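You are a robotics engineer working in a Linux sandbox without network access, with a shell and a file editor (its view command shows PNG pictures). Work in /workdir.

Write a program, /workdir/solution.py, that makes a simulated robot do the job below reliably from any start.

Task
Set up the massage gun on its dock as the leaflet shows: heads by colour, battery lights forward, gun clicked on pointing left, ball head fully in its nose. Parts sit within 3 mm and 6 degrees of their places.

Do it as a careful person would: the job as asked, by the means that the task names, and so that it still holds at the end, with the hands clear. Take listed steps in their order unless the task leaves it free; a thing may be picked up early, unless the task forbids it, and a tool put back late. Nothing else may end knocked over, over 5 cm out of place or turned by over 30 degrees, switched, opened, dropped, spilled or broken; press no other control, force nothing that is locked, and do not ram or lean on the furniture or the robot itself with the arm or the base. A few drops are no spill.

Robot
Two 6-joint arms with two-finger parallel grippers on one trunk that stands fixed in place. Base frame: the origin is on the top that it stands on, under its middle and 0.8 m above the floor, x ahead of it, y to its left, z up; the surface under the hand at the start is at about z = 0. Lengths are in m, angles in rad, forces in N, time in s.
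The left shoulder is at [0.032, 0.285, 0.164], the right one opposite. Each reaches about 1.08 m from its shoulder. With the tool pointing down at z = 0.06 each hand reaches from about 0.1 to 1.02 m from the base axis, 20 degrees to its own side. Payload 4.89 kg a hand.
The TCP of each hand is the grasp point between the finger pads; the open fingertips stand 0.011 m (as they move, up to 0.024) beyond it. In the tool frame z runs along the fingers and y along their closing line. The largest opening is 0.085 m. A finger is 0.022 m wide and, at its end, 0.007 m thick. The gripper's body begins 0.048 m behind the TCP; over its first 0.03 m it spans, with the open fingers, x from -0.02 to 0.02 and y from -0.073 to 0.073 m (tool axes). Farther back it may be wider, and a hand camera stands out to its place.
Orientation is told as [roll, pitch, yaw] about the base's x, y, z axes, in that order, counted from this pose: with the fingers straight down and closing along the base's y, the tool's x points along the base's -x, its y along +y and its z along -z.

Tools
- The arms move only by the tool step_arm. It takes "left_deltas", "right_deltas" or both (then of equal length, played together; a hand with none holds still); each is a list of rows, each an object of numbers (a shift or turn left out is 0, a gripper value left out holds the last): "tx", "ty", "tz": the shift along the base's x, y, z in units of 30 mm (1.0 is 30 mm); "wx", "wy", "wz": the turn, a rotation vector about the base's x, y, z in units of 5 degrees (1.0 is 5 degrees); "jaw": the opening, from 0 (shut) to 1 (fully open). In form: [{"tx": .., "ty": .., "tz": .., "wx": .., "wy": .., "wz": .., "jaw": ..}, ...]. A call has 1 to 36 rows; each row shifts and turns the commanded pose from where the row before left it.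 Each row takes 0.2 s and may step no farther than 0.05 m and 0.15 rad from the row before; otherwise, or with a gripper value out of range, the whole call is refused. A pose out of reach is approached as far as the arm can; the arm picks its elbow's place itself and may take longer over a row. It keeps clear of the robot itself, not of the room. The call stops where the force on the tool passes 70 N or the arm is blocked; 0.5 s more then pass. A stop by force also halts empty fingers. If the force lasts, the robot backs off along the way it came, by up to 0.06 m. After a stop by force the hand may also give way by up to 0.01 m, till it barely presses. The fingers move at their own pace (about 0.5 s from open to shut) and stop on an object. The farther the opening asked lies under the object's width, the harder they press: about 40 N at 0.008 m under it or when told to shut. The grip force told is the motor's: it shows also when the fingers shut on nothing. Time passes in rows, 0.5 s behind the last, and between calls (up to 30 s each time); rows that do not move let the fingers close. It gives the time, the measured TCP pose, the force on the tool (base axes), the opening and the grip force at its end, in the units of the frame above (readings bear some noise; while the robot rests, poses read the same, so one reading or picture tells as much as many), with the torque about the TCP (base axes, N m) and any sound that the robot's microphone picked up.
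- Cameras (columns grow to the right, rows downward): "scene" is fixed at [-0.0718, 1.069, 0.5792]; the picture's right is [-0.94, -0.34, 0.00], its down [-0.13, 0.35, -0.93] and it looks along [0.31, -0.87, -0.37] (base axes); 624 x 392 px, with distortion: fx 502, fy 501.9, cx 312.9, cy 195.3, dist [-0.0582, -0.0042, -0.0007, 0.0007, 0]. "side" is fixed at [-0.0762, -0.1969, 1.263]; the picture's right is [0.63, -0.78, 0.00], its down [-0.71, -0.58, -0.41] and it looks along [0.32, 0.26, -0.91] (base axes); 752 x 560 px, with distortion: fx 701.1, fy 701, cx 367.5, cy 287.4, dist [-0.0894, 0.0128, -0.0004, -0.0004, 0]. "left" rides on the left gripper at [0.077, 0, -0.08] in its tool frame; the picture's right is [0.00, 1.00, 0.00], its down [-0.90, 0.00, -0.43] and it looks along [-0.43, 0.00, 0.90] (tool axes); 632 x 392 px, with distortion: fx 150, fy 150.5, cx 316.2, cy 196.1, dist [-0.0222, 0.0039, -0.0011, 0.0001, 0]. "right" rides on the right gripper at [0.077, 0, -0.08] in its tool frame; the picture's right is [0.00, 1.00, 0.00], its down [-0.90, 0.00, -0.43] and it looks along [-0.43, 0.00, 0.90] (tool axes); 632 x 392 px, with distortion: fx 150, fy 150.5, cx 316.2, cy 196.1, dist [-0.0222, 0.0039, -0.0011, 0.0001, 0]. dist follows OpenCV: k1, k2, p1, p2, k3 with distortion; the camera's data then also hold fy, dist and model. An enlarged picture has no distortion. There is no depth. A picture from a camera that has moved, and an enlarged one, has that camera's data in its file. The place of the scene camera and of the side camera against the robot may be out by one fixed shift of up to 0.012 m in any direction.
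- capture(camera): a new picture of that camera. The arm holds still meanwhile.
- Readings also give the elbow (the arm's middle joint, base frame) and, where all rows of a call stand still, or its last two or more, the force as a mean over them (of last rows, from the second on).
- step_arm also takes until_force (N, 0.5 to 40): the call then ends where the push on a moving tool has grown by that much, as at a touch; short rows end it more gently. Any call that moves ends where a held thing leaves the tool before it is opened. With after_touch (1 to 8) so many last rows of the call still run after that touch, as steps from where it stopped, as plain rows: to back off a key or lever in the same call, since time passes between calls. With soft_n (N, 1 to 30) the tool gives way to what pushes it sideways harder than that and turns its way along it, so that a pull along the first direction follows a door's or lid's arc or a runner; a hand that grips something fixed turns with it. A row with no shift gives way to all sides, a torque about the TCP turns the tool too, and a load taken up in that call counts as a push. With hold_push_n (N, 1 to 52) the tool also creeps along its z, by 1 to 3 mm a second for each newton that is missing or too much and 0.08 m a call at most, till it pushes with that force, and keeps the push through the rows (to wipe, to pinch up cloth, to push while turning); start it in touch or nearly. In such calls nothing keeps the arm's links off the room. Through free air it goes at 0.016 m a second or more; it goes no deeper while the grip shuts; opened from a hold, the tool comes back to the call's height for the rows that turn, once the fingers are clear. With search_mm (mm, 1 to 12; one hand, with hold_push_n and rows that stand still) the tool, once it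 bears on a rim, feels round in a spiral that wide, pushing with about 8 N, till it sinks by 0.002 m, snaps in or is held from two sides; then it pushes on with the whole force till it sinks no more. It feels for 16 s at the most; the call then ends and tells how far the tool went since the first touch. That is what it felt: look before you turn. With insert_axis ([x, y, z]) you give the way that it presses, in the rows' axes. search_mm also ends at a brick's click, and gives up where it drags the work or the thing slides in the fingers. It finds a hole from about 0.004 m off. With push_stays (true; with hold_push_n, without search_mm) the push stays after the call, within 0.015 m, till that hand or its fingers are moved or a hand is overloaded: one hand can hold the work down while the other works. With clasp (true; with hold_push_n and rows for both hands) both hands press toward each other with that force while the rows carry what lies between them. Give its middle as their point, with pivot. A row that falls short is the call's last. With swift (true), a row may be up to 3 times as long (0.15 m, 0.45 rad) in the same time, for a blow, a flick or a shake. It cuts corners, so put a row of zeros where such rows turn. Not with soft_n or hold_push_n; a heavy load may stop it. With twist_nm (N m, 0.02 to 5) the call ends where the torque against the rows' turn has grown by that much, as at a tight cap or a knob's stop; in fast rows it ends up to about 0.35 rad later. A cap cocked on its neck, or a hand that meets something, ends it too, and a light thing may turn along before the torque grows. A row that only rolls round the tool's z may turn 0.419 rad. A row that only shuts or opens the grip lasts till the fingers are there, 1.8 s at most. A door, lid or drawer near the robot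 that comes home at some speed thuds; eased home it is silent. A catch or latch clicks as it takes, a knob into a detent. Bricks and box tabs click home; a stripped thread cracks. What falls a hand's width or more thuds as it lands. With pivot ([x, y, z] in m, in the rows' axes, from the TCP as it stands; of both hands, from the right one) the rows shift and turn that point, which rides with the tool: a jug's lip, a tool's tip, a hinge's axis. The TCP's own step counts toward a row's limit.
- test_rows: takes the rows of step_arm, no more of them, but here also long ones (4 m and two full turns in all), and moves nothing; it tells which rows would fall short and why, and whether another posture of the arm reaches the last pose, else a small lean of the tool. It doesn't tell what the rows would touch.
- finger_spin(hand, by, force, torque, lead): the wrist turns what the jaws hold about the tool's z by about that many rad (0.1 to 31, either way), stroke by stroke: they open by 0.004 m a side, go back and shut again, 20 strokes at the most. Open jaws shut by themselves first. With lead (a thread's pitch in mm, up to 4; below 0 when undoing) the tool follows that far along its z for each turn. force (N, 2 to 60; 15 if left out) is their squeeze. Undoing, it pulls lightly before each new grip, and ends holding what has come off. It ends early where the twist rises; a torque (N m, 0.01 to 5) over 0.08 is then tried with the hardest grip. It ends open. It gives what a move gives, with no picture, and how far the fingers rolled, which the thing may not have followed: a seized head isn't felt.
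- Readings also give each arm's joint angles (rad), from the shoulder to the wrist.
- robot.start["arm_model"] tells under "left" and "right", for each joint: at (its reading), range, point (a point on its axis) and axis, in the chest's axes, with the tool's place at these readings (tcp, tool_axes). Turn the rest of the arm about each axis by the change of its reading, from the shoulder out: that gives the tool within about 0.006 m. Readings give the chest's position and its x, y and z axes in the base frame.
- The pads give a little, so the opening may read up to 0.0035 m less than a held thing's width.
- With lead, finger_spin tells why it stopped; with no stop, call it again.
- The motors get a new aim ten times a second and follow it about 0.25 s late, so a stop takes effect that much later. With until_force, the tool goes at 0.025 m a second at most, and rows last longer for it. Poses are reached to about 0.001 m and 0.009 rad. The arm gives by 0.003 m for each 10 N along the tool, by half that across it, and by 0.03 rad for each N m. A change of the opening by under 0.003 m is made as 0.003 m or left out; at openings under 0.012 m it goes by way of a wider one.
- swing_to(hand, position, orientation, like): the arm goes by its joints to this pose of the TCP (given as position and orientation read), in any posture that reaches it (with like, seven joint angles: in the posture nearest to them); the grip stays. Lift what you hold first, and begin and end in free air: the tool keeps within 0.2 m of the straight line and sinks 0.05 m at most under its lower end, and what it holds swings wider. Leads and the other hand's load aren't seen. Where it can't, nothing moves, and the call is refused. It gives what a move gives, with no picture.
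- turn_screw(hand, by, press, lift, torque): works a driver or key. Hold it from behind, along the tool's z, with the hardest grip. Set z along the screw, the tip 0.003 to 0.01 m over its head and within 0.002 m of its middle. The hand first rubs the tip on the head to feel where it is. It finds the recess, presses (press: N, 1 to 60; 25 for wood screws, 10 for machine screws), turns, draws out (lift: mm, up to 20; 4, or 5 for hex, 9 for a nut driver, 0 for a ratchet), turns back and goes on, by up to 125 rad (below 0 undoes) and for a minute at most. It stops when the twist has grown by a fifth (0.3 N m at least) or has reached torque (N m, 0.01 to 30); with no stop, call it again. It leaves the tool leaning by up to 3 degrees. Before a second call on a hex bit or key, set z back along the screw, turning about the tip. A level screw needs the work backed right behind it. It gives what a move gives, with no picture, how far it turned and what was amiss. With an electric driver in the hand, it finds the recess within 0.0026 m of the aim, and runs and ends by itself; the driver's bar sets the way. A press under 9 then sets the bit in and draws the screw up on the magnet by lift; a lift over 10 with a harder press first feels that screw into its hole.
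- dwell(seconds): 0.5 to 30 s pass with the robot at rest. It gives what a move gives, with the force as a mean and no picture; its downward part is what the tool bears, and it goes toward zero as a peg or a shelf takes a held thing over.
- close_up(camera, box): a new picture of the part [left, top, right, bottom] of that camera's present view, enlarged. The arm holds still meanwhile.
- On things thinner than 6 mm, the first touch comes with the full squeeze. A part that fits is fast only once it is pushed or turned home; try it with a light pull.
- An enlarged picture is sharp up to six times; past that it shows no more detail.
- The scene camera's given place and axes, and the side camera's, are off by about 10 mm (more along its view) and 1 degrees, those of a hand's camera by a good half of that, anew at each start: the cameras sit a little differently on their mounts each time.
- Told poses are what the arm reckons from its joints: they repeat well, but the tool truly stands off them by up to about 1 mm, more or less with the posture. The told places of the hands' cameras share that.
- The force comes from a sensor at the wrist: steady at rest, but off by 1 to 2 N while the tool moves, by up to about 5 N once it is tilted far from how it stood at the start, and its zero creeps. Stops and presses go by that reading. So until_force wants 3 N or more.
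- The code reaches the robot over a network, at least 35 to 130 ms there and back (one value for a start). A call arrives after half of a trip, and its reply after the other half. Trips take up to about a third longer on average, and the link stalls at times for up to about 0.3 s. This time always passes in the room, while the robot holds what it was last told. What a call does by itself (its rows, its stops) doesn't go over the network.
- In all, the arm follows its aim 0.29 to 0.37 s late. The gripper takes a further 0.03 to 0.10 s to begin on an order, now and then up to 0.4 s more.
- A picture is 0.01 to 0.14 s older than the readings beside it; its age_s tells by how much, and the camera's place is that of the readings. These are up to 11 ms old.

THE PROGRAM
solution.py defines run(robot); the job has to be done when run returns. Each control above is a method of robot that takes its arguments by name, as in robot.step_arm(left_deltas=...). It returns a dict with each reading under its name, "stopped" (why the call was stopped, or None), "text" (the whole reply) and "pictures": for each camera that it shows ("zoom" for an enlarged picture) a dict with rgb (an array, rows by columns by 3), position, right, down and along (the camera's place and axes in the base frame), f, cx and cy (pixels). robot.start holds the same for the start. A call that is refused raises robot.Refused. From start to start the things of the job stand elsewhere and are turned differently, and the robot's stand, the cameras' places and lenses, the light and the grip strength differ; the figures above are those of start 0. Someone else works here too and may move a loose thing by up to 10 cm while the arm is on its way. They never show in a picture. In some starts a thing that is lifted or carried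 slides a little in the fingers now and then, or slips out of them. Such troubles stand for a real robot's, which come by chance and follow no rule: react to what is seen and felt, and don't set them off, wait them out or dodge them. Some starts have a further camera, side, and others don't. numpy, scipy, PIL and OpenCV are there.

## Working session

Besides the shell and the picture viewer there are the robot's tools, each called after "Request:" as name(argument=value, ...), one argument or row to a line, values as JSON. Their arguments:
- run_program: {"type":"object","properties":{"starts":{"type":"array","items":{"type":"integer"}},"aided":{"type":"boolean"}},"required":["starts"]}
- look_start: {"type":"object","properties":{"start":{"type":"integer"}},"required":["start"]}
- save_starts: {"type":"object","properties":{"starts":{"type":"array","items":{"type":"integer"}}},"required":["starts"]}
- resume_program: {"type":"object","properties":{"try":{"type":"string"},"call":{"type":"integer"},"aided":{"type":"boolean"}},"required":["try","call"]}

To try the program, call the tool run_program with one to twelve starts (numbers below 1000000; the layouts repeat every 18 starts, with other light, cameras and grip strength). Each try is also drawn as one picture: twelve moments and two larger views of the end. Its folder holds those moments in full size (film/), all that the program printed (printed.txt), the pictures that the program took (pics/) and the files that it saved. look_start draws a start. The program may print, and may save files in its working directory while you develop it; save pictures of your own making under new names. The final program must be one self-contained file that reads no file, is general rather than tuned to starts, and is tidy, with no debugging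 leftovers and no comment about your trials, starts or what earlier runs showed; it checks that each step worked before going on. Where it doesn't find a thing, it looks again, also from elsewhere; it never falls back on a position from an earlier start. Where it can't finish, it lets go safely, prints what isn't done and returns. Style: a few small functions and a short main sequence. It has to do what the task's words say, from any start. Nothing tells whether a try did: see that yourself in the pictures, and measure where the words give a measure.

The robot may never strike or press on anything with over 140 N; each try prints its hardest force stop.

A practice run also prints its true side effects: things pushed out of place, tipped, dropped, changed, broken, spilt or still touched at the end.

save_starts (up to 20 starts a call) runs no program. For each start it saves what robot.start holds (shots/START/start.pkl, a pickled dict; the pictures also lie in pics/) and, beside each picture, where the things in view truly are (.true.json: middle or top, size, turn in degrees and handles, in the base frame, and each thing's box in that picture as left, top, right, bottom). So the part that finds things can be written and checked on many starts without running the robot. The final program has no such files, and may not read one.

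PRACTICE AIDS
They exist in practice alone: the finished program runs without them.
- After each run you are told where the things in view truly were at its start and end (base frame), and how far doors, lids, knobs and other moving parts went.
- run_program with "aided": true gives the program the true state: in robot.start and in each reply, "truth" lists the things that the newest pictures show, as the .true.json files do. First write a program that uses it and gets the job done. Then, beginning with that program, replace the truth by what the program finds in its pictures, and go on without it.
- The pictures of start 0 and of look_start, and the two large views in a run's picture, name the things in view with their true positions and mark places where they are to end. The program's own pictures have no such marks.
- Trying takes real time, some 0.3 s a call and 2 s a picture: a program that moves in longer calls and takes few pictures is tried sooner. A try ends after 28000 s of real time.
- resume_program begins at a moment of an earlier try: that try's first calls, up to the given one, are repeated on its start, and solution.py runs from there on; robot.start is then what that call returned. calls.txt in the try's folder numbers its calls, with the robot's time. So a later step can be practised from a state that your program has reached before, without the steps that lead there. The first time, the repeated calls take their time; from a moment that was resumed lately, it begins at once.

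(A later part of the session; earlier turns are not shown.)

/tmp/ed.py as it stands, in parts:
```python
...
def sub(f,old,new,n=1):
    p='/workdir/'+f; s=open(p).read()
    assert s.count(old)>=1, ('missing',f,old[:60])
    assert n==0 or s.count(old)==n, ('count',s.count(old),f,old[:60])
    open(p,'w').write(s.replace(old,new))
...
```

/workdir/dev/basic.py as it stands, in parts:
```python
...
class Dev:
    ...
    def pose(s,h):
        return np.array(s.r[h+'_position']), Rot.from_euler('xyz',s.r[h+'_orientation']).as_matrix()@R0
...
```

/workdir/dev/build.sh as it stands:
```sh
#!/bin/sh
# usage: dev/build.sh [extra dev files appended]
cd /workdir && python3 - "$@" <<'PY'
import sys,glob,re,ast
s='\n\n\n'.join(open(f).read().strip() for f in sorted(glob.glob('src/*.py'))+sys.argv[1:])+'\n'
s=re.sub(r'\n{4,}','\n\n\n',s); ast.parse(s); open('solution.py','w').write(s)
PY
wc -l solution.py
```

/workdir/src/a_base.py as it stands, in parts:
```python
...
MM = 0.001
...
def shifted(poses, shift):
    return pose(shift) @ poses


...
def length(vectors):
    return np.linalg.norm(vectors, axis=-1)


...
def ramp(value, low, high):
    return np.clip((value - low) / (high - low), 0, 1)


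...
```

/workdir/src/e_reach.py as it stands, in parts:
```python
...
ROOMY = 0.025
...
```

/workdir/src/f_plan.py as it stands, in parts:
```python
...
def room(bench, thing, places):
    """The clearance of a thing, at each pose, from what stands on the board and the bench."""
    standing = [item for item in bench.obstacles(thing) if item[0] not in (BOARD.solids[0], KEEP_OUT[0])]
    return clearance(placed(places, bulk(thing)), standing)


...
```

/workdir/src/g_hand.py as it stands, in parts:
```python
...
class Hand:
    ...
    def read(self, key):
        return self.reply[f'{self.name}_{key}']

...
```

```bash
cd /workdir && cat src/f_plan.py
```

```text
# ---------------------------------------------------------------- planning

GAP = 4 * MM
BACK = pose([0, 0, -0.06])
SPOTS = MM * np.array([(x, y, 0) for x in (-70, -25, 20, 70) for y in (-240, -205, 205, 240)])
PUSHERS = np.array([pose([-0.026, 0, rise]) @ upright(lean * spin('z', toward)[:3, 0], yaw) @ pose(-fingertip(0) * UP)
                    for rise in (-0.008, 0) for yaw in range(0, 360, 90)
                    for lean, toward in [(0, 0), *itertools.product((0.4, 0.8), range(0, 360, 45))]])
Move = collections.namedtuple('Move', 'cost hand start grasp width goal')


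@functools.cache
def grips(thing):
    """The tool poses, in a thing's frame, in which the fingers can take it; their widths and their costs."""
    rows, own = [], [(solid, pose()) for solid in thing.solids]
    ranks = list(dict.fromkeys(width for _, width, _ in thing.holds))
    pitch, flip, depth = np.array(list(itertools.product(range(0, 360, 15), (0, 180), (3, 8, 14, 20)))).T
    for line, width, spare in thing.holds:
        tools = line @ spin('y', pitch) @ DOWN @ spin('z', flip) @ pose(np.outer(depth * MM - fingertip(width), UP))
        free = clearance(placed(tools, gripper(width)), own) > -MM
        for back in (0, 0.015, 0.03):
            free &= clearance(placed(tools @ pose(-back * UP), gripper(width + 2 * GAP)), own) > 3 * MM
        costs = abs(depth - 12) / 4 + tools[:, 2, 0] + ranks.index(width) + abs(line[0, 3]) / 0.01 + 10 * spare
        rows.append((tools[free], np.full(free.sum(), width), costs[free]))
    return [np.concatenate(column) for column in zip(*rows)]


@functools.cache
def bulk(thing):
    """Spheres that fill a thing."""
    axes = [np.arange(-thing.radius, thing.radius, thing.radius / 6) + middle for middle in thing.middle]
    points = np.array(list(itertools.product(*axes)))
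    depths = -np.min([solid.distance(points) for solid in thing.solids], 0)
    corners = np.vstack([solid.rough[::2] for solid in thing.solids])
    return np.vstack([np.c_[points, depths][depths > 2 * MM], np.insert(corners, 3, 0, 1)])


def effort(hand, tools, widths, obstacles, wanted=True):
    """How awkward it is to take or leave something at each tool pose, more so after mishaps; infinite if impossible."""
    leans = angle(tools[..., :3, 2], -UP)
    gaps = np.where(wanted & (leans < 64), ROOMY, 0.0)
    ways = tools, tools @ pose(-0.025 * UP), tools @ BACK, shifted(tools, 0.03 * UP)
    for width, way in itertools.product(np.unique(widths), ways):
        left = (gaps > MM) & (widths == width)
        gaps[left] = np.minimum(gaps[left], leeway(hand.side, way[left], gripper(width + 2 * GAP, width), obstacles))
    rolls = posture(hand.side, tools)[2]
    ill_luck = sum((off < 0.03) * ramp(turned, 60, 0) for off, turned in (apart(tools, tool) for tool in hand.mishaps))
    return np.where(gaps > MM, leans / 15 + 7 * ramp(gaps, 0.012, 0) ** 2 + 0.2 * abs(rolls) + ill_luck, np.inf)


def room(bench, thing, places):
    """The clearance of a thing, at each pose, from what stands on the board and the bench."""
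    standing = [item for item in bench.obstacles(thing) if item[0] not in (BOARD.solids[0], KEEP_OUT[0])]
    return clearance(placed(places, bulk(thing)), standing)


def rests(bench, thing):
    """Poses in which a thing can be left on a free part of the board, the roomiest first."""
    rolls = {BALL: [0], GUN: [90, -90], BATTERY: [0, 90, 180, 270], WEDGE: [0, 90]}.get(thing, [90])
    attitudes = [SIDEWAYS @ spin('z', roll) for roll in rolls] + [pose()] * (thing is not BALL)
    turns = np.concatenate(spin('z', np.arange(0, 360, 30))[:, None] @ attitudes)
    turns = shifted(turns, np.c_[-thing.centre(turns)[:, :2], -carry(turns, thing.corners)[..., 2].min(1)])
    places = bench.places[BOARD] @ np.concatenate(pose(SPOTS)[:, None] @ turns)
    gaps = room(bench, thing, places)
    unsteady = (thing is not BATTERY) * places[:, 2, 2]
    order = np.argsort(unsteady - gaps + 0.01 * DICE.random(len(gaps)))
    return places[order][gaps[order] > 0.01]


def transfers(bench, thing, starts, goals):
    """For each goal, the least awkward move to it from one of the starts."""
    (grasps, widths, costs), obstacles, moves = grips(thing), bench.obstacles(thing), []
    for hand in bench.hands:
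        picks = effort(hand, starts[:, None] @ grasps, widths, obstacles) + costs + (hand is not bench.hand)
        totals = picks.min(0) + effort(hand, goals[:, None] @ grasps, widths, obstacles, np.isfinite(picks.min(0)))
        moves.append([Move(total[grip], hand, starts[picks[:, grip].argmin()], grasps[grip], widths[grip], goal)
                      for goal, total, grip in zip(goals, totals, totals.argmin(1))])
    return [cheapest(pair) for pair in zip(*moves)]


def cheapest(moves):
    return min(moves, key=lambda move: move.cost, default=Move(np.inf, *[None] * 5))


def plan(bench, thing):
    """The next move of a part: into its seat, or to a rest from where that goes much more easily."""
    starts, seats = bench.places[thing] @ thing.alike, bench.seat(thing) @ thing.alike
    best = cheapest(transfers(bench, thing, starts, seats))
    places = rests(bench, thing) if best.cost > 20 else []
    for first in range(0, len(places), 60):
        there, on = (transfers(bench, thing, ends, places[first:first + 60]) for ends in (starts, seats))
        best = cheapest([best] + [a._replace(cost=a.cost + b.cost) for a, b in zip(there, on)])
        if best.cost < 26 + first / 10:
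            break
    return best



def blockers(bench, part, place):
    """The fewest of its neighbours that have to go before the fingers can get at a part in this pose, if that helps."""
    grasps, widths, _ = grips(part)
    others = [other for other in PARTS if other is not part and other in bench.loose() + HEADS and other in bench.places]
    others.sort(key=lambda other: length(other.centre(bench.places[other]) - part.centre(place)) - other.radius)
    for count, hand in itertools.product(range(4), bench.hands):
        if effort(hand, (place @ part.alike)[:, None] @ grasps, widths, bench.obstacles(part, *others[:count])).min() < np.inf:
            return others[:count][::-1]
    return []


def lift_away(bench, thing, ends):
    """The least awkward move of a thing to a rest that is well away from some points."""
    places = rests(bench, thing)
    places = places[length(thing.centre(places)[:, None] - ends).min(1) > 0.12][:120]
    return cheapest(transfers(bench, thing, bench.places[thing] @ thing.alike, places) if len(places) else [])


def shove(bench, thing, _):
    """The least awkward level push with the fingertips that brings a thing toward a free end of the board."""
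    start, moves = bench.places[thing], []
    centre, spots = thing.centre(start), carry(bench.places[BOARD], SPOTS)
    for turn in spin('z', heading(bench.places[BOARD]) + np.arange(0, 360, 15)):
        steps = np.outer(np.arange(0, 0.25, 0.015), turn[:3, 0])
        gaps = room(bench, thing, shifted(start, steps))
        plights = 7 * ramp(gaps, ROOMY, 0) + length((centre + steps)[:, None] - spots).min(1) / 0.01
        useful = (np.minimum.accumulate(gaps) > -5 * MM) & (plights < plights[0] - 3)
        rear = ((carry(start, thing.corners) - centre) @ turn[:3, 0]).min()
        tools = shifted(turn @ PUSHERS, centre + rear * turn[:3, 0])
        for hand in bench.hands if useful.any() else []:
            first = effort(hand, tools, 0, bench.obstacles())
            best = np.argsort(first)[:16]
            along = effort(hand, shifted(tools[best], steps[:, None]), 0, bench.obstacles(thing), first[best] < np.inf)
            costs = first[best] + np.maximum.accumulate(along) + np.where(useful, plights, np.inf)[:, None]
            step, tool = np.unravel_index(costs.argmin(), costs.shape)
            moves.append(Move(costs.min(), hand, start, inverse(start) @ tools[best[tool]], 0, shifted(start, steps[step])))
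    return cheapest(moves)


def way_round(bench, part):
    """For a part that has no plan: a thing to move, the part itself or one in the way of it or its seat, and the move."""
    ends = part.centre(np.array([bench.places[part], bench.seat(part)]))
    things = blockers(bench, part, bench.seat(part)) or [part] + blockers(bench, part, bench.places[part])
    for means, thing in sorted(itertools.product((lift_away, shove), things), key=lambda pair: pair[1] in bench.seated):
        if (move := means(bench, thing, ends)).cost < np.inf:
            return thing, move
    bench.forget(part)
    raise Trouble(f'the fingers cannot get at the {part.name}')
```

```bash
cd /workdir && cat src/i_job.py
```

```text
# ---------------------------------------------------------------- handling

PECKS = MM * np.array([(0, 0, 0), (0, 0, 0), (1.6, 0, 0), (-1.6, 0, 0), (0, 1.6, 0), (0, -1.6, 0),
                       (2, 2, 0), (-2, -2, 0), (2, -2, 0), (-2, 2, 0)])
HOVER = 12 * MM


def holding(hand, move):
    return abs(hand.read('width') - move.width + MM) < 4 * MM


def withdraw(hand):
    hand.go(hand.pose @ BACK, within=5 * MM)


def let_go(hand, move):
    hand.jaws(move.width + 2 * GAP)
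    hand.load = np.zeros((0, 4))
    withdraw(hand)


def close_in(bench, part, move):
    """Brings the fingers to a part, having made sure that it and its neighbours are still where they were."""
    hand, centre = bench.use(move.hand), part.centre(move.start)
    hand.jaws(move.width + 2 * GAP)
    hand.travel(move.start @ move.grasp @ BACK, bench.obstacles())
    bench.note(part, move.start)
    there = bench.confirm(part, [hand.snap(centre, part.radius + 0.015)], play((3, 3, 0.3), (0.1, 0.1, 2)))
    if not there or length(part.centre(bench.places[part]) - centre) > 4 * MM:
        bench.forget(part)
        raise Trouble(f'the {part.name} is not where it was')
    if bench.review(bench.loose(), [hand.snap(centre, 0.15)]):
        raise Trouble(f'something near the {part.name} has moved')
    target = bench.places[part] @ move.grasp
    hand.go(target @ pose(-0.05 * UP), within=MM)
    missed = hand.feel(target, 6) > 2.5 * MM
    bench.forget(part)
    if missed:
        withdraw(hand)
        raise Trouble(f'the fingers met something on their way to the {part.name}')


def push(bench, part, move):
    """Pushes a part along with the fingertips, as far as it goes easily."""
    move.hand.feel(move.goal @ move.grasp, 6)
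    bench.places[part] = move.hand.pose @ inverse(move.grasp)
    withdraw(move.hand)


def pick(bench, part, move):
    """Closes the fingers on a part and lifts it clear."""
    hand, out = move.hand, way_out(bench, part, move.start)
    hand.jaws(move.width - 9 * MM)
    if not holding(hand, move):
        let_go(hand, move)
        raise Trouble(f'the fingers did not close on the {part.name}')
    hand.load = placed(inverse(move.grasp), bulk(part))
    hand.go(shifted(hand.pose, out * (part.depth + HOVER)), within=5 * MM)


def way_out(bench, part, place):
    """The direction in which a part leaves a pose: along its own axis from its seat, else upward."""
    return place[:3, 2] if apart(place, bench.seat(part))[0] < 0.02 else UP


def gauge(bench, part, move, grasp):
    """The tool's pose in the frame of the held part, as the hand's camera shows it."""
    hand, guess = move.hand, move.hand.pose @ inverse(grasp)
    views, frame = [hand.snap(part.centre(guess), part.radius + 0.012)], hand.pose @ pose(0.012 * UP)
    slid = breed(part, np.array([guess] * 16), views, play((6, 0, 6), (0, 12, 0)), frame)
    firm, loose = (Fit(part, start, views, bench.solids(), play((1.5, 1, 1.5), (0.7, 2, 0.7)), frame) for start in (guess, slid))
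    fit = loose if loose.merit > firm.merit + 0.08 else firm
    if not holding(hand, move) or fit.share < 0.25:
        raise Trouble(f'the {part.name} has slipped')
    hand.load = placed(inverse(hand.pose) @ fit.place, bulk(part))
    return inverse(fit.place) @ hand.pose


def aim(bench, part, goal, grasp):
    """Looks afresh at the dock; gives a held part's seat as it now stands, and where the opening that takes it is."""
    hand, on_dock = bench.hand, inverse(bench.places[DOCK]) @ goal
    held = [(solid, hand.pose @ inverse(grasp)) for solid in part.solids]
    bench.follow_dock([hand.snap(np.r_[goal[:2, 3], DOCK_TOP], 0.11)], held)
    goal = bench.places[DOCK] @ on_dock
    if part is not BALL:
        return goal, goal
    if not bench.confirm(GUN, [hand.snap(goal[:3, 3], 0.06)], play(1, (0.1, 0.1, 0.7)), held):
        raise Trouble('the gun was not seen where it had been')
    return goal, bench.nose()


def put(bench, part, move, goal):
    """Brings a held part to a pose, feels it in, trying round about if it lands on a rim, and lets go."""
    hand, grasp, out = move.hand, move.grasp, way_out(bench, part, goal)
    in_nose = part is BALL and out is not UP
    force, beyond = (3, 3 * MM) if in_nose else (6, 4 * MM)
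    hand.travel(shifted(goal, out * (part.depth + HOVER)) @ grasp, bench.obstacles())
    for peck in PECKS:
        grasp = gauge(bench, part, move, grasp)
        goal, entry = (goal, goal) if out is UP else aim(bench, part, goal, grasp)
        target = entry @ pose(peck) @ grasp
        if leeway(hand.side, target[None], gripper(move.width), bench.obstacles())[0] < -MM:
            raise Trouble(f'the {part.name} has slid too far in the fingers')
        hand.go(shifted(target, out * (part.depth + 5 * MM)), within=MM)
        hand.clicked = False
        if hand.feel(shifted(target, -out * beyond), force, MM) < beyond + 5 * MM:
            break
        hand.go(shifted(target, out * (part.depth + HOVER)))
    else:
        raise Trouble(f'the {part.name} would not go in')
    if in_nose:
        hand.feel(shifted(goal, -out * MM) @ grasp, 10, MM)
    bench.clicked |= part is GUN and hand.clicked
    bench.places[part] = entry
    let_go(hand, move)


def press_gun(bench):
    """Presses the gun onto the battery with the shut fingertips till it clicks."""
    tools = bench.places[GUN] @ pose([0, 0, 0.088 + fingertip(0)]) @ spin('z', [0, 90, 180, 270]) @ DOWN
    costs = [effort(hand, tools, np.zeros(4), bench.obstacles(GUN)) + (hand is not bench.hand) for hand in bench.hands]
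    side, turn = np.unravel_index(np.argmin(costs), (2, 4))
    hand, tool = bench.use(bench.hands[side]), tools[turn]
    hand.jaws(0)
    hand.travel(shifted(tool, HOVER * UP), bench.obstacles())
    hand.clicked = False
    hand.feel(shifted(tool, -6 * MM * UP), 4, MM)
    for _ in range(12 if apart(hand.pose, tool)[0] < 4 * MM else 0):
        if not hand.clicked and length(hand.read('contact_force')) < 58:
            hand.send([{'tz': -0.05}, {'tz': -0.05}, {}])
    hand.send([{'tz': 0.3}] * 3)
    bench.clicked = hand.clicked
    withdraw(hand)
    hand.jaws(0.085)


def inspect(bench, part):
    """Looks at a part from two sides, and records whether it sits in its seat."""
    centre = part.centre(bench.places[part])
    views = bench.look_round(centre, 0.115, (180, 70 * np.sign(centre[1] - bench.places[DOCK][1, 3])), 42)
    bench.follow_dock(views)
    bench.seated.discard(part)
    if part is BALL:
        bench.confirm(GUN, views, STANDING)
    there = bench.confirm(part, views, play(3, 6) if part is BALL else STANDING)
    if not there or part is BATTERY and lit(bench.places[part], views) < 0.3:
        bench.forget(part)
    elif bench.is_home(part):
        bench.seated.add(part)
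    bench.review(bench.loose(), views)


def look_over(bench):
    """Makes sure that the seated parts are all still there. The battery, half hidden, is there if the gun is."""
    with contextlib.suppress(Trouble):
        views = bench.look_round(bench.places[DOCK][:3, 3] + [0, 0.02, 0.05], 0.16, (180, -90, 0), 42)
        bench.follow_dock(views)
        bench.review([part for part in PARTS if part in bench.seated and part is not BATTERY], views)


def transfer(bench, part, move):
    """Carries out a move. If the part can't be put down at its goal it goes back to where it was."""
    try:
        close_in(bench, part, move)
        if move.width:
            pick(bench, part, move)
            put(bench, part, move, move.goal)
        else:
            push(bench, part, move)
    except Trouble:
        move.hand.mishaps += [move.start @ move.grasp, move.goal @ move.grasp]
        if len(move.hand.load):
            set_down(bench, part, move)
        raise
    if not bench.is_home(part):
        bench.forget(part)


def set_down(bench, part, move):
    """Frees the hand: the part goes back to its old place or, failing that, is lowered to where it touches."""
    hand = move.hand
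    if holding(hand, move):
        with contextlib.suppress(Trouble):
            put(bench, part, move, move.start)
    if len(hand.load):
        if holding(hand, move):
            hand.feel(shifted(hand.pose, -UP * (hand.pose[2, 3] - 0.035)), 4, 3 * MM)
        let_go(hand, move)
    bench.forget(part)


def is_done(bench, part):
    return part in bench.seated and (part is not GUN or bench.clicked)


def advance(bench, part):
    """Takes the next step toward having a part in its seat."""
    missing = [other for other in PARTS if other not in bench.places and other not in bench.lost]
    if missing:
        bench.search(missing[0])
    elif part is GUN and GUN in bench.seated:
        press_gun(bench)
        inspect(bench, GUN)
    elif bench.is_home(part):
        inspect(bench, part)
    elif (move := plan(bench, part)).cost < np.inf:
        transfer(bench, part, move)
    else:
        transfer(bench, *way_round(bench, part))


def install(bench, part):
    """Works on a part till it sits in its seat, or too much has gone wrong."""
    troubles = collections.Counter()
    for _ in range(14):
        hopeless = part in bench.lost or max(troubles.values(), default=0) > 2
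        if is_done(bench, part) or hopeless or part.base is not DOCK and not is_done(bench, part.base):
            return
        try:
            advance(bench, part)
        except Trouble as trouble:
            print(f'{part.name}: {trouble}')
            troubles[str(trouble)] += 1


def run(robot):
    bench = Bench(robot)
    try:
        find_board(bench)
        bench.identify([view for hand in bench.hands for view in survey(bench, hand)])
        for _ in range(2):
            for part in 2 * HEADS + 2 * [BATTERY, GUN, BALL]:
                install(bench, part)
            look_over(bench)
            if all(is_done(bench, part) for part in PARTS):
                break
        bench.hand.travel(parking(bench.hand.side), bench.wary())
    except Trouble as trouble:
        print(f'Stopped: {trouble}')
    undone = [part.name for part in PARTS if not is_done(bench, part)]
    print('Not done: ' + ', '.join(undone) if undone else 'The massage gun is set up.')
```

```bash
cd /workdir && cat src/g_hand.py src/h_bench.py
```

```text
# ---------------------------------------------------------------- moving

class Hand:
    """One arm with its gripper and its camera."""

    def __init__(self, robot, name):
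        self.robot, self.name, self.side = robot, name, 1 if name == 'left' else -1
        self.reply, self.camera = robot.start, Camera()
        self.load, self.clicked, self.mishaps = np.zeros((0, 4)), False, []

    def read(self, key):
        return self.reply[f'{self.name}_{key}']

    @property
    def pose(self):
        return self.bent(pose(self.read('position'), Rotation.from_euler('xyz', self.read('orientation')).as_matrix()) @ DOWN)

    @property
    def spheres(self):
        return np.vstack([gripper(self.read('width')), self.load])

    def bent(self, tools, way=1):
        """Where the tool truly is when the arm reckons it at these poses; with a way of -1, the reverse."""
        return about(wrist_frame(self.side, tools), way * self.camera.bend) @ tools

    def call(self, control, **arguments):
        try:
            reply = control(**arguments)
        except self.robot.Refused as refusal:
            raise Trouble(f'the robot refused: {refusal}') from refusal
        self.clicked |= any(sound in str(reply.get('heard')) for sound in ('snap', 'click'))
        return reply

    def send(self, rows, **options):
        """Plays rows, and tells whether something stopped the hand."""
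        for first in range(0, len(rows), 36):
            self.reply = self.call(self.robot.step_arm, **{f'{self.name}_deltas': rows[first:first + 36]}, **options)
            if self.reply['stopped']:
                return True
        return False

    def rows(self, poses):
        poses = self.bent(np.concatenate([[self.pose], poses]), -1)
        turns = Rotation.from_matrix(poses[1:, :3, :3] @ poses[:-1, :3, :3].swapaxes(1, 2)).as_rotvec()
        steps = np.c_[np.diff(poses[:, :3, 3], axis=0) / 0.03, np.degrees(turns) / 5]
        return [dict(zip(('tx', 'ty', 'tz', 'wx', 'wy', 'wz'), step)) for step in steps.tolist()]

    def route(self, stops, stride=0.035):
        """The poses of the straight ways through the stops, with a halt at each."""
        ways = [sweep(self.side, a, b, stride) for a, b in zip([self.pose] + stops, stops)]
        return np.concatenate([np.concatenate([way, way[-1:]]) for way in ways])

    def go(self, *stops, within=2 * MM):
        """Moves through free air, and makes sure of having arrived. Where it meets something it goes a little way back."""
        for way in (list(stops), [stops[-1]], [stops[-1]]):
            route = self.route(way)
            if self.send(self.rows(route)):
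                why, passed = self.reply['stopped'], route[:apart(route, self.pose)[0].argmin()]
                if len(passed) and 'left the tool' not in why:
                    self.send(self.rows(self.route(list(passed[:-4:-1]))))
                raise Trouble(f'the {self.name} hand was stopped: {why}')
            off, turned = apart(self.pose, stops[-1])
            if off < within and turned < 300 * within or off > 0.015:
                break
        if off > within + 2 * MM or turned > 300 * within + 1.5:
            raise Trouble(f'the {self.name} hand fell short of its aim')

    def feel(self, target, force, stride=5 * MM):
        """Moves straight on till the target or a touch, and tells how far short it ended."""
        self.send(self.rows(sweep(self.side, self.pose, target, stride)), until_force=force)
        return apart(self.pose, target)[0]

    def exits(self, end, obstacles):
        """The poses straight up, back and inward from a pose that bring the hand no closer to anything: cost, gap, pose."""
        lines, spheres = unit(np.array([UP, -end[:3, 2], hub(self.side, 0.45) - end[:3, 3]])), self.spheres
        poses = shifted(end, lines[:, None] * np.arange(0, 0.37, 0.015)[:, None])
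        gaps = np.array([leeway(self.side, line, spheres, obstacles) for line in poses])
        clear = np.minimum.accumulate(gaps, 1) > min(gaps[0, 0], 5 * MM) - 3 * MM
        lowest = (placed(poses, spheres)[..., 2] - spheres[:, 3]).min(-1)
        costs = apart(poses, end)[0] * [[1], [1.5], [2]] + ramp(lowest, 0.125, 0) / 2
        clear[1:, 0], clear[:, np.arange(25) % 3 > 0] = False, False
        return list(zip(costs[clear], gaps[clear], poses[clear]))

    def way(self, target, obstacles):
        """The stops of a clear way to the target: out into the open, across and in again; or None."""
        start, best, widest = self.pose, None, 0
        choices = itertools.product(self.exits(start, obstacles), self.exits(target, obstacles), (0, 0.3))
        for (_, gap_a, a), (_, gap_b, b), detour in sorted(choices, key=lambda c: c[0][0] + c[1][0] + c[2]):
            if min(gap_a, gap_b) > widest + 2 * MM:
                turns = sweep(self.side, a, b)[:, :3, :3]
                stops = [a] + [pose(hub(self.side, max(a[2, 3], b[2, 3])), turns[len(turns) // 2])] * bool(detour) + [b]
                crossing = np.concatenate([sweep(self.side, *leg, 0.015) for leg in itertools.pairwise(stops)])
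                gap = min(gap_a, leeway(self.side, crossing, self.spheres, obstacles).min())
                if gap > widest + 2 * MM:
                    legs = itertools.pairwise([start, *stops, target])
                    best, widest = [stop for before, stop in legs if sum(apart(before, stop)) > MM] or [target], gap
            if widest > 0.02:
                break
        return best

    def travel(self, target, obstacles):
        way = self.way(target, obstacles)
        if not way:
            raise Trouble(f'the {self.name} hand has no clear way')
        self.go(*way)

    def jaws(self, opening):
        self.send([{'jaw': float(np.clip(opening / 0.085, 0, 1))}, {}])
        return self.read('width')

    def snap(self, centre, radius):
        """An enlarged picture of what lies within the radius of a point."""
        x, y, z = carry(inverse(self.pose @ LENS), centre[None])[0]
        middle = np.array([316, 196]) + 150 * np.array([x, y]) / max(z, 0.03)
        half = np.clip(150 * radius / max(z, 0.03), 33, 196) * np.array([316 / 196, 1])
        middle = np.clip(middle, half, [632, 392] - half)
        reply = self.call(self.robot.close_up, camera=self.name, box=np.r_[middle - half, middle + half].astype(int).tolist())
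        fingers = gripper(self.read('width'))
        return View(reply['pictures']['zoom'], self.camera, wrist_frame(self.side, self.pose), centre,
                    placed(self.pose, fingers[fingers[:, 2] > -0.09]))

    def look(self, centre, radius, distance, slant, bearing, obstacles, yaw=None):
        """Takes a picture of a place from a direction, or from as near to that direction as the arm gets."""
        grid = itertools.product((slant, 0.7 * slant, 0.3 * slant), (0, -25, 25, -50, 50), (0, 0.06), range(-180, 180, 30))
        slants, turns, extra, yaws = np.array(list(grid)).T
        tools = upright(np.radians(slants)[:, None] * spin('z', bearing + turns)[:, :3, 1], yaws)
        tools = shifted(tools, centre - (distance + extra)[:, None] * tools[:, :3, 2] - (tools @ LENS)[:, :3, 3])
        twist = abs(posture(self.side, tools)[2] - posture(self.side, self.pose)[2]) if yaw is None \
            else -8 * np.cos(np.radians(yaws - yaw))
        cost = angle(tools[:, :3, 2], tools[0, :3, 2]) + 100 * extra + 3 * twist
        free = leeway(self.side, tools, self.spheres, obstacles) > 0.02
        for tool in tools[free][np.argsort(cost[free])][:20]:
            if way := self.way(tool, obstacles):
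                with contextlib.suppress(Trouble):
                    self.go(*way, within=0.01)
                    return [self.snap(centre, radius)]
                break
        return []


# ---------------------------------------------------------------- keeping track

STATIONS = [(0, 30, -120, -110), (0, 30, -20, 0), (0, 0, 0, 110),
            (0.23, 35, 180, 180), (0.23, 35, 90, 180), (0.23, 35, 0, 0), (0.23, 35, -100, 0)]
HAUNTS = MM * np.array([(x, y, 40) for x in (0, -200, 120) for y in (0, -200, 200, -380, 380)])
SPACE = MM * np.mgrid[-380:190:7, -480:480:7, -4:185:7].reshape(3, -1).T


class Bench:
    """The two hands, and where the things were last seen. One hand works while the other is parked."""

    def __init__(self, robot):
        self.hands = [Hand(robot, 'left'), Hand(robot, 'right')]
        self.hand, self.places, self.traces = self.hands[0], {}, {}
        self.seated, self.lost, self.clicked = set(), set(), False

    def solids(self, *without):
        return [(solid, place) for thing, place in self.places.items() if thing not in without for solid in thing.solids]

    def obstacles(self, *without):
        return self.solids(*without) + [(solid, self.places[BOARD]) for solid in KEEP_OUT]

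    def wary(self):
        """The obstacles for a hand that looks about, and can't be sure where the loose parts are."""
        return self.obstacles() + [(UNSEEN, self.places[BOARD])]

    def seat(self, part):
        return self.places[DOCK] @ part.seat

    def use(self, hand):
        if hand is not self.hand:
            self.hand.travel(parking(self.hand.side), self.wary())
        self.hand = hand
        return hand

    def note(self, thing, place):
        """Records where a thing is; the seated parts go along with the dock."""
        motion = place @ inverse(self.places[thing])
        for rider in {thing} | (self.seated if thing is DOCK else set()):
            self.places[rider] = motion @ self.places[rider]

    def forget(self, part):
        if part in self.places:
            self.traces[part] = carry(self.places.pop(part), part.solids[0].middle[None])
        self.seated.discard(part)

    def confirm(self, thing, views, spread, held=()):
        """Whether the views show a thing close to where it should be; if so its place is refined."""
        fit = Fit(thing, self.places[thing], views, self.solids(thing) + list(held), spread)
        if fit.share > 0.45 and fit.matched > 40:
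            self.note(thing, fit.place)
            return True
        return False

    def loose(self):
        return [part for part in PARTS if part in self.places and part not in self.seated]

    def review(self, parts, views):
        """Forgets those of the parts that the views show to be gone, and tells whether there were any."""
        fits = {part: Fit(part, self.places[part], views, self.solids(part), play(2, 3), reaches=(3, 1)) for part in parts}
        gone = [part for part, fit in fits.items() if fit.share < 0.3 and fit.visible > 3 * part.radius / MM]
        for part in gone:
            self.forget(part)
        return bool(gone)

    def identify(self, views):
        """Finds in the views what it can of the parts whose places aren't known."""
        for part in (part for part in PARTS if part not in self.places):
            points = carry(self.places[BOARD], SPACE)
            points = points[clearance(np.insert(points, 3, 0, 1)[:, None], self.solids()) > 4 * MM]
            fit = find(part, views, points, self.solids(), self.traces.get(part, []))
            if fit and fit.merit > 0.5:
                self.places[part] = fit.place
                self.lost.discard(part)

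    def look_round(self, centre, radius, bearings, slant=35):
        """Views of a place from several sides."""
        if centre[1] * self.hand.side < -0.15:
            self.use(self.hands[int(centre[1] < 0)])
        return [view for bearing in bearings
                for view in self.hand.look(centre, radius, 0.17 + radius, slant, bearing, self.wary())]

    def search(self, wanted):
        """Looks for a part where it was last, then farther and farther away; others that have moved turn up on the way."""
        haunts = carry(self.places[BOARD], HAUNTS)
        near = self.traces.get(wanted, haunts)[0]
        for centre in [np.r_[near[:2], 0.05], *haunts[np.argsort(length(haunts - near))]]:
            if views := self.look_round(centre, 0.16, (180, 90, 0, -90)):
                self.review(self.loose(), views)
                self.identify(views)
            if wanted in self.places:
                return
        self.lost.add(wanted)
        raise Trouble(f'the {wanted.name} is nowhere to be seen')

    def follow_dock(self, views, held=()):
        """Refines the dock's place, finding it anew if it has been moved."""
        if not self.confirm(DOCK, views, play((4, 4, 0.3), (0.05, 0.05, 2)), held):
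            x, y = self.places[DOCK][:2, 3, None] + np.arange(-0.12, 0.12, 0.012)
            fit = find_level(DOCK, self.look_round(self.places[DOCK][:3, 3], 0.2, (180, 0)), DOCK_TOP, x, y, range(-40, 41, 10))
            if fit.share > 0.5:
                self.note(DOCK, fit.place)
            raise Trouble('the dock was not seen where it had been')

    def nose(self):
        """The ball head's seat in the gun as the gun was last seen."""
        return self.places[GUN] @ inverse(GUN.seat) @ BALL.seat

    def is_home(self, part):
        """Whether a part was last seen in its seat, into which it can't sink. The gun stands proud till it has clicked."""
        if part not in self.places or part.base not in self.places:
            return False
        if part is BALL and (inverse(self.nose()) @ self.places[part])[2, 3] > 1.6 * MM:
            return False
        place, seats = self.places[part], self.seat(part) @ part.alike
        x, y, z = part.centre(place) - part.centre(seats[0])
        turn = np.min(abs((heading(inverse(seats) @ place) + 180) % 360 - 180)) if part.fold != ROUND else 0
        return length([x, y, max(z, z / 3)]) < (4.5 if part is GUN else 2.8) * MM \
            and angle(place[:3, 2], seats[0, :3, 2]) < 6.6 and turn < 4.2


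def find_board(bench):
    """Raises both hands, and finds the dock and the board from above."""
    left, right = bench.hands
    right.go(shifted(right.pose, UP * max(0.38 - right.pose[2, 3], 0)), parking(right.side))
    left.go(shifted(left.pose, UP * max(0.38 - left.pose[2, 3], 0)))
    for y in (0, 0.2, -0.15):
        left.go(shifted(DOWN, [0.38, y, 0.38]))
        view, around = left.snap(np.array([0.32, y, 0]), 0.3), np.arange(-0.18, 0.18, 0.012)
        dock = find_level(DOCK, [view], DOCK_TOP, 0.3 + around, y + 1.5 * around, range(-40, 41, 10))
        if dock.share < 0.7 or dock.matched < 600:
            continue
        balance(left.camera, {view: dock.place})
        rough = find_level(BOARD, [view], BOARD_TOP, dock.place[0, 3] + around, dock.place[1, 3] + around, range(-16, 17, 8))
        board = max((Fit(BOARD, rough.place @ pose([0, slide, 0]), [view], [], play(12, 1), reaches=(20, 12, 6, 3, 1))
                     for slide in around[::3]), key=lambda fit: fit.matched)
        if board.share > 0.45:
            bench.places.update({DOCK: level(dock.place, DOCK_TOP), BOARD: level(board.place, BOARD_TOP)})
            return
    raise Trouble('the dock and its board are nowhere to be seen')


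def survey(bench, hand):
    """Pictures the middle of the board and the hand's own end of it, and calibrates the hand's camera on the dock."""
    bench.use(hand)
    for _ in range(3):
        middle, central, outer = carry(bench.places[BOARD], 0.04 * UP[None])[0], [], []
        for out, slant, bearing, yaw in STATIONS:
            aim = middle + [0, out * hand.side, 0]
            for view in hand.look(aim, 0.15, 0.32, slant, bearing * hand.side, bench.wary(), yaw * hand.side):
                central.append(hand.snap(middle, 0.15) if out else view)
                outer += [view] * bool(out)
        dock = calibrate(hand.camera, central, bench.places[DOCK])
        if dock is not None:
            bench.places[DOCK] = dock
            board = Fit(BOARD, bench.places[BOARD], central + outer, bench.solids(BOARD), play(10, 2), reaches=(12, 6, 3, 1))
            bench.places[BOARD] = level(board.place, BOARD_TOP)
            return central + outer
        with contextlib.suppress(Trouble):
            bench.follow_dock(central[-1:])
    raise Trouble(f'the {hand.name} camera could not be calibrated')
```

```bash
cd /workdir && cat src/e_reach.py; cat dev/thard.py; cat dev/check.py; cat dev/ed.py; ls dev/hard
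```

```text
# ---------------------------------------------------------------- reach and clearance

DOWN = np.diag([-1.0, 1.0, -1.0, 1.0])
SHOULDER = np.array([0.06, 0.42, 0.164])
FOREHAND = 0.242  # From the middle of the wrist to the TCP.
OUTERMOST = 0.9  # At a greater bearing the low housing of the shoulder swings over the board.
LENS = pose([0.077, 0, -0.08], [[0, -0.903, -0.43], [1, 0, 0], [0, -0.43, 0.903]])
ROOMY = 0.025


def fingertip(opening):
    """How far the fingertips stand beyond the TCP."""
    return 23.5 * MM - 13 * MM * (np.asarray(opening) / 0.085) ** 2.6


def gripper(opening, width=None):
    """Spheres (x, y, z, radius) that cover the gripper while it moves between two openings, in the tool frame."""
    pad, tip = opening / 2 / MM, fingertip(width or opening) / MM
    groups = [((-7.2, 0, 7.2), (pad + 3.8,), (tip - 3.8, tip - 10), 4), ((-4, 4), (pad + 7.5,), tip - np.r_[15:40:8], 7.5),
              ((0,), (pad + 21,), (tip - 52,), 14), ((-9, 9), (pad + 11,), (tip - 52,), 10),
              ((-5, 5), (pad + 8, pad + 31), (tip - 68,), 15),
              ((0,), (10, 32, 54), (-69,), 21), ((55, 82), (4,), (-101,), 24), ((-37,), (10,), (-97, -112), 21)]
    return MM * np.array([(x, y * sign, z, radius) for xs, ys, zs, radius in groups
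                          for x, y, z, sign in itertools.product(xs, ys, zs, (1, -1))])


def posture(side, tools):
    """For tool poses: spheres along the arm, its bearing, the last joint's angle and the margin of reach."""
    mirror = np.array([1, side, 1])
    across, ahead = tools[..., :3, 0] * mirror, tools[..., :3, 2] * mirror
    wrist = tools[..., :3, 3] * mirror - FOREHAND * ahead - SHOULDER
    span = length(wrist[..., :2])
    bearing = np.arctan2(wrist[..., 1], wrist[..., 0]) + np.arcsin(0.134 / np.maximum(span, 0.134))
    outward = np.stack([np.cos(bearing), np.sin(bearing), 0 * bearing], -1)
    inward = np.cross(outward, UP)
    link = unit(np.cross(inward, ahead))
    second = wrist - 0.1 * link
    first = second - 0.134 * inward
    out, reach = np.sum(first * outward, -1), length(first)
    lift = np.arctan2(first[..., 2], out) + np.arccos(np.clip((0.425 ** 2 + reach ** 2 - 0.392 ** 2) / (0.85 * reach), -1, 1))
    elbow = 0.425 * (np.cos(lift)[..., None] * outward + np.sin(lift)[..., None] * UP)
    roll = np.arctan2(np.sum(np.cross(link, across) * ahead, -1), -np.sum(link * across, -1))
    links = [(0.138 * inward, elbow + 0.138 * inward, 0.06), (elbow, first, 0.052), (first, second, 0.05),
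             (second - 0.015 * link, wrist, 0.047), (wrist - 0.015 * ahead, wrist + 0.125 * ahead, 0.043)]
    spheres = np.stack([np.insert((a + (b - a) * share + SHOULDER) * mirror, 3, radius, -1)
                        for a, b, radius in links for share in np.linspace(0, 1, 5)], -2)
    margins = [span - 0.17, out - 0.06, reach - 0.17, 0.812 - reach, 0.15 * (3 - abs(roll)), -0.25 - ahead[..., 2],
               0.5 * (OUTERMOST - bearing)]
    return spheres, bearing, roll, np.min(margins, 0)


def wrist_frame(side, tools):
    """For tool poses, the frame in the wrist that the last joint does not turn."""
    return tools @ pose(-FOREHAND * UP) @ spin('z', side * np.degrees(posture(side, tools)[2]))


def placed(poses, spheres):
    centres = carry(poses, spheres[..., :3])
    return np.concatenate([centres, np.broadcast_to(spheres[..., 3:], centres.shape[:-1] + (1,))], -1)


def clearance(spheres, obstacles):
    """The least gap, up to ROOMY, between each set of spheres and the (solid, pose) obstacles."""
    gaps = np.full(spheres.shape[:-2], ROOMY)
    lows, highs = (spheres[..., :3] - spheres[..., 3:]).min(-2), (spheres[..., :3] + spheres[..., 3:]).max(-2)
    for solid, place in obstacles:
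        corners = carry(place, solid.corners)
        near = np.maximum(lows - corners.max(0), corners.min(0) - highs).max(-1) < gaps
        local, radii = (spheres[near][..., :3] - place[:3, 3]) @ place[:3, :3], spheres[near][..., 3]
        each = np.maximum(local - solid.high, solid.low - local).max(-1) - radii
        close = each < gaps[near][:, None]
        each[close] = solid.distance(local[close]) - radii[close]
        gaps[near] = np.minimum(gaps[near], each.min(-1))
    return gaps


def parking(side):
    return shifted(DOWN, [0.46, 0.63 * side, 0.41])


def hub(side, height):
    """A point where the hand can take almost any attitude."""
    return np.array([0.38, 0.1 * side, height])


@functools.cache
def fixtures(side):
    """The mast and the other arm at its parking place, as obstacles."""
    spheres = np.vstack([posture(-side, parking(-side))[0], placed(parking(-side), gripper(0.085))])
    rays = unit(np.array([ray for ray in itertools.product((-1, 0, 1), repeat=3) if any(ray)]))
    skins = spheres[:, None, :3] + (spheres[:, None, 3:] + 0.045) * rays
    return [(solid, pose()) for solid in [MAST] + [Solid(None, np.vstack(skin)) for skin in np.split(skins, [5, 15])]]


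def leeway(side, tools, spheres, obstacles):
    """The clearance of the arm and of spheres that ride with the tool; below zero, too, where a pose is out of reach."""
    arm, _, _, margin = posture(side, tools)
    spheres = np.concatenate([arm, placed(tools, spheres)], -2)
    upper_arm = length(spheres[:, 12::2, None, :3] - arm[:, None, :5, :3]) - spheres[:, 12::2, None, 3]
    gaps = np.minimum(margin, upper_arm.min((1, 2)) - 0.085) / 2
    within = gaps > 0
    for group in np.split(spheres[within], [1, 10, 25], 1)[1:]:
        gaps[within] = np.minimum(gaps[within], clearance(group, obstacles + fixtures(side)))
    return gaps


def upright(lean, yaw):
    """The tool pointing down, turned by yaw degrees and then leant by a level rotation vector."""
    return pose(axes=Rotation.from_rotvec(lean).as_matrix()) @ spin('z', yaw) @ DOWN


def sweep(side, start, end, stride=0.035):
    """Tool poses on the straight way from start to end, turning the way round that the wrist allows."""
    ends = np.stack([start, end])
    leans = unit(np.cross(-UP, ends[:, :3, 2])) * np.radians(angle(-UP, ends[:, :3, 2]))[:, None]
    yaws = heading(inverse(upright(leans, 0) @ DOWN) @ ends @ DOWN)
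    _, bearing, roll, _ = posture(side, ends)
    yaws[1] += 360 * np.round((side * np.degrees(np.diff(roll + bearing)[0]) - np.diff(yaws)[0]) / 360)
    turn = np.radians(abs(yaws[1] - yaws[0])) + length(leans[1] - leans[0])
    share = np.linspace(0, 1, 2 + int(max(apart(start, end)[0] / stride, turn / 0.13)))[1:]
    mix = np.c_[1 - share, share]
    return shifted(upright(mix @ leans, mix @ yaws), mix @ ends[:, :3, 3])


# plays plan/way_round on hard states (pure kinematics): dev/hard/*.pkl
exec(open('/workdir/dev/lib.py').read()); exec(open('/workdir/dev/mock.py').read())
def load(f):
    st=pickle.load(open(f,'rb')); b=Bench(Mock(0)); b.places={THINGS[k]:v for k,v in st['places'].items()}; b.seated={THINGS[k] for k in st['seated']}; return b,THINGS[st['part']]
def save(f,b,th): pickle.dump(dict(places={t.name:p for t,p in b.places.items()},seated=[t.name for t in b.seated],part=th.name),open(f,'wb'))
def loc(b,th,P): return ((th.centre(P)-b.places[BOARD][:3,3])*1000).round().astype(int).tolist()
def play_out(b,th,n=7):
    story=[]
    for k in range(n):
        m=plan(b,th); o=th; how='plan'
        if m.cost==np.inf:
            try: o,m=way_round(b,th); how='lift' if m.width else 'SHOVE'
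            except Trouble: return 'NONE',story
        T=m.start@m.grasp
        story.append('%s%s %s c%.0f w%.0f lean%.0f ->%s'%(how,'' if o is th else ' '+o.name[:5]+'*'*(o in b.seated),m.hand.name[0],m.cost,m.width*1000,angle(T[:3,2],-UP),loc(b,o,m.goal)))
        b.places[o]=m.goal; b.hand=m.hand; b.seated.discard(o)
        if not m.width: b.places[o]=shifted(m.goal,UP*min(0,BOARD_TOP+0.0005-carry(m.goal,o.corners)[:,2].min()))
        if o is th and apart(m.goal,b.seat(th))[0]<1e-6: return 'ok',story
    return 'loop',story
if __name__=='__main__' and sys.argv[0].endswith('thard.py'):
    for f in sys.argv[1:]:
        b,th=load(f); t=time.time(); P=b.places[th]; head='%s %s at %s axis %s Y0 %.2f'%(f.split('/')[-1][:-4],th.name[:6],loc(b,th,P),P[:3,2].round(1).tolist(),b.places[BOARD][1,3])
        res,story=play_out(b,th); print(res,head,'%.0fs'%(time.time()-t),'|',' | '.join(story),flush=True)
# usage: check.py RUN : nothing but the printed lines of the tries
import sys,glob
for f in sorted(glob.glob('/workdir/runs/%s_start*/printed.txt'%sys.argv[1])): print(f.split('/')[3],open(f).read().strip().replace('\n',' | '))
import sys
def sub(f,old,new,n=1):
    p='/workdir/'+f; s=open(p).read()
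    assert s.count(old)>=1, ('missing',f,old[:60])
    assert n==0 or s.count(old)==n, ('count',s.count(old),f,old[:60])
    open(p,'w').write(s.replace(old,new))
def between(f,start,end,new):
    p='/workdir/'+f; s=open(p).read(); a=s.index(start); b=s.index(end,a+1) if end else len(s)
    open(p,'w').write(s[:a]+new+s[b:])
a432b.pkl
a432s0.pkl
a432s1.pkl
a438.pkl
a442.pkl
a449_0.pkl
a449_1.pkl
a455.pkl
r11_115.pkl
r11_117.pkl
r11_46.pkl
r11_53.pkl
r11_9.pkl
r11_91.pkl
r11_99.pkl
r12_1.pkl
r12_19.pkl
r12_22.pkl
r12_27.pkl
r12_38.pkl
r12_39.pkl
r12_40.pkl
r12_56.pkl
r12_59.pkl
r12_81.pkl
```

```bash
cd /workdir && python3 - <<'E'
exec(open('dev/ed.py').read())
sub('src/f_plan.py','''        steps = np.outer(np.arange(0, 0.25, 0.015), turn[:3, 0])
        gaps = room(bench, thing, shifted(start, steps))
        plights = 7 * ramp(gaps, ROOMY, 0) + length((centre + steps)[:, None] - spots).min(1) / 0.01
''','''        steps = np.outer(strokes, turn[:3, 0])
        shifts = np.outer(np.maximum(strokes - SLACK, 0), turn[:3, 0])
        gaps = room(bench, thing, shifted(start, shifts))
        plights = 7 * ramp(gaps, ROOMY, 0) + length((centre + shifts)[:, None] - spots).min(1) / 0.01
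''')
sub('src/f_plan.py','''    start, moves = bench.places[thing], []
    centre, spots''','''    start, strokes, moves = bench.places[thing], np.arange(0, 0.26, 0.015), []
    centre, spots''')
sub('src/f_plan.py','''BACK = pose([0, 0, -0.06])
''','''SLACK = 17 * MM  # How far pushing fingertips go before they touch.
BACK = pose([0, 0, -0.06])
''')
sub('src/f_plan.py','''    return best



def blockers''','''    return best


def blockers''')
E
dev/build.sh && cat dev/lib.py | head -30 && timeout 550 python3 dev/thard.py dev/hard/a*.pkl
```

```text
1396 solution.py
import sys,pickle,glob,time
sys.path.insert(0,'/workdir/dev')
exec(''.join(open(f).read() for f in sorted(glob.glob('/workdir/src/*.py'))))
from montage import grid
np.set_printoptions(suppress=True,linewidth=170,precision=4)
def tool_of(pos,ori): return pose(pos,Rotation.from_euler('xyz',ori).as_matrix())@DOWN
def overlay(view,items,others=(),scale=1):
    im=(view.raw[...,::-1]*255).astype(np.uint8).copy()
    if scale!=1: im=cv2.resize(im,None,fx=scale,fy=scale,interpolation=cv2.INTER_CUBIC)
    for solids,place in items:
        m=Match(solids,place,view,others,0.8)
        if not len(m.points): continue
        uv=(view.project(carry(place,m.points))+0.5)*scale-0.5; ok=(m.strength>0.25)&(abs(m.misfit(place))<0.6+0.6/m.scale)
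        for p,o in zip(uv,ok): cv2.circle(im,tuple((p*16).astype(int)),14,(255,255,0) if o else (0,0,255),-1,cv2.LINE_AA,4)
    return im
NAMES={t:('battery pack' if t is BATTERY else 'massage gun' if t is GUN else t.name.replace(' head',' massage head')) for t in PARTS}
def view_of(s,cams):
    sp=gripper(s['width']); p=s['pic']; C=s['tool']@LENS
    ray=C[:3,:3]@[(316-p['cx'])/p['f'],(194-p['cy'])/p['f'],1]; tgt=s.get('target',C[:3,3]+ray*(0.03-C[2,3])/ray[2])
    return View(p,cams[s['hand']],wrist_frame(-1 if s['hand']=='right' else 1,s['tool']),tgt,placed(s['tool'],sp[sp[:,2]>-0.09]))
def true_place(t,thing):
    """pose from truth (yaw,tilt) is ambiguous when tilted; gives centre only"""
    return np.array(t['centre'])
def load_survey(f):
    D=pickle.load(open(f,'rb')); cams=dict(left=Camera(),right=Camera()); S=D['shots']
    l,r,dock,board=pickle.load(open(f.replace('survey','cal'),'rb')); cams['left'].__dict__.update(l); cams['right'].__dict__.update(r)
    return D,[view_of(s,cams) for s in S],dock,pose([*board[:2,3],0.009])@spin('z',heading(board))
def true_pose(th,tr):
    """for gun and battery: upright, or gun on its left side"""
    if th is GUN and tr['tilt']>45: R=spin('z',tr['yaw'])@spin('x',float(__import__('os').environ.get('SG',1))*86)
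ok a432b batter at [33, 120, 19] axis [-0.0, -1.0, 0.0] Y0 0.05 18s | SHOVE l c4 w0 lean0 ->[33, 270, 19] | plan r c9 w36 lean29 ->[-55, 86, 56]
ok a432s0 spiked at [39, -38, 13] axis [-0.3, -0.9, 0.2] Y0 0.05 23s | SHOVE l c11 w0 lean0 ->[39, -218, 13] | lift gun l c2 w48 lean0 ->[69, 240, 44] | plan l c21 w32 lean18 ->[21, -205, 16] | plan l c13 w32 lean45 ->[-85, -104, 43]
ok a432s1 spiked at [30, -34, 13] axis [-0.4, -0.9, 0.2] Y0 0.05 23s | SHOVE l c9 w0 lean0 ->[30, -184, 13] | lift gun l c2 w48 lean0 ->[69, 240, 44] | plan l c17 w32 lean9 ->[21, -205, 16] | plan l c13 w32 lean45 ->[-84, -102, 43]
ok a438 ball h at [28, 322, 6] axis [-1.0, -0.1, 0.2] Y0 -0.15 6s | plan l c22 w64 lean14 ->[20, 240, 18] | plan l c1 w36 lean0 ->[-55, 177, 152]
ok a442 gun at [-24, -145, 46] axis [0.0, 0.0, 1.0] Y0 0.05 1s | plan l c14 w48 lean0 ->[-53, 99, 132]
ok a449_0 gun at [-310, -94, 14] axis [0.3, -1.0, 0.1] Y0 -0.05 5s | plan r c15 w48 lean4 ->[20, 240, 24] | plan r c8 w35 lean30 ->[-54, 100, 132]
ok a449_1 gun at [-310, -94, 14] axis [-0.3, 1.0, 0.1] Y0 -0.05 39s | plan r c35 w35 lean11 ->[70, 240, 24] | plan r c13 w35 lean45 ->[70, -240, 44] | plan r c1 w48 lean0 ->[-54, 100, 132]
ok a455 batter at [78, 201, 18] axis [1.0, 0.3, 0.0] Y0 -0.10 4s | plan l c13 w40 lean30 ->[69, -240, 50] | plan l c1 w36 lean0 ->[-54, 86, 58]
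```

```bash
cd /workdir && grep -n "spy\|dropper\|open(" solution.py | head; cp solution.py dev/final_v5.py
```

```text
(no output)
```

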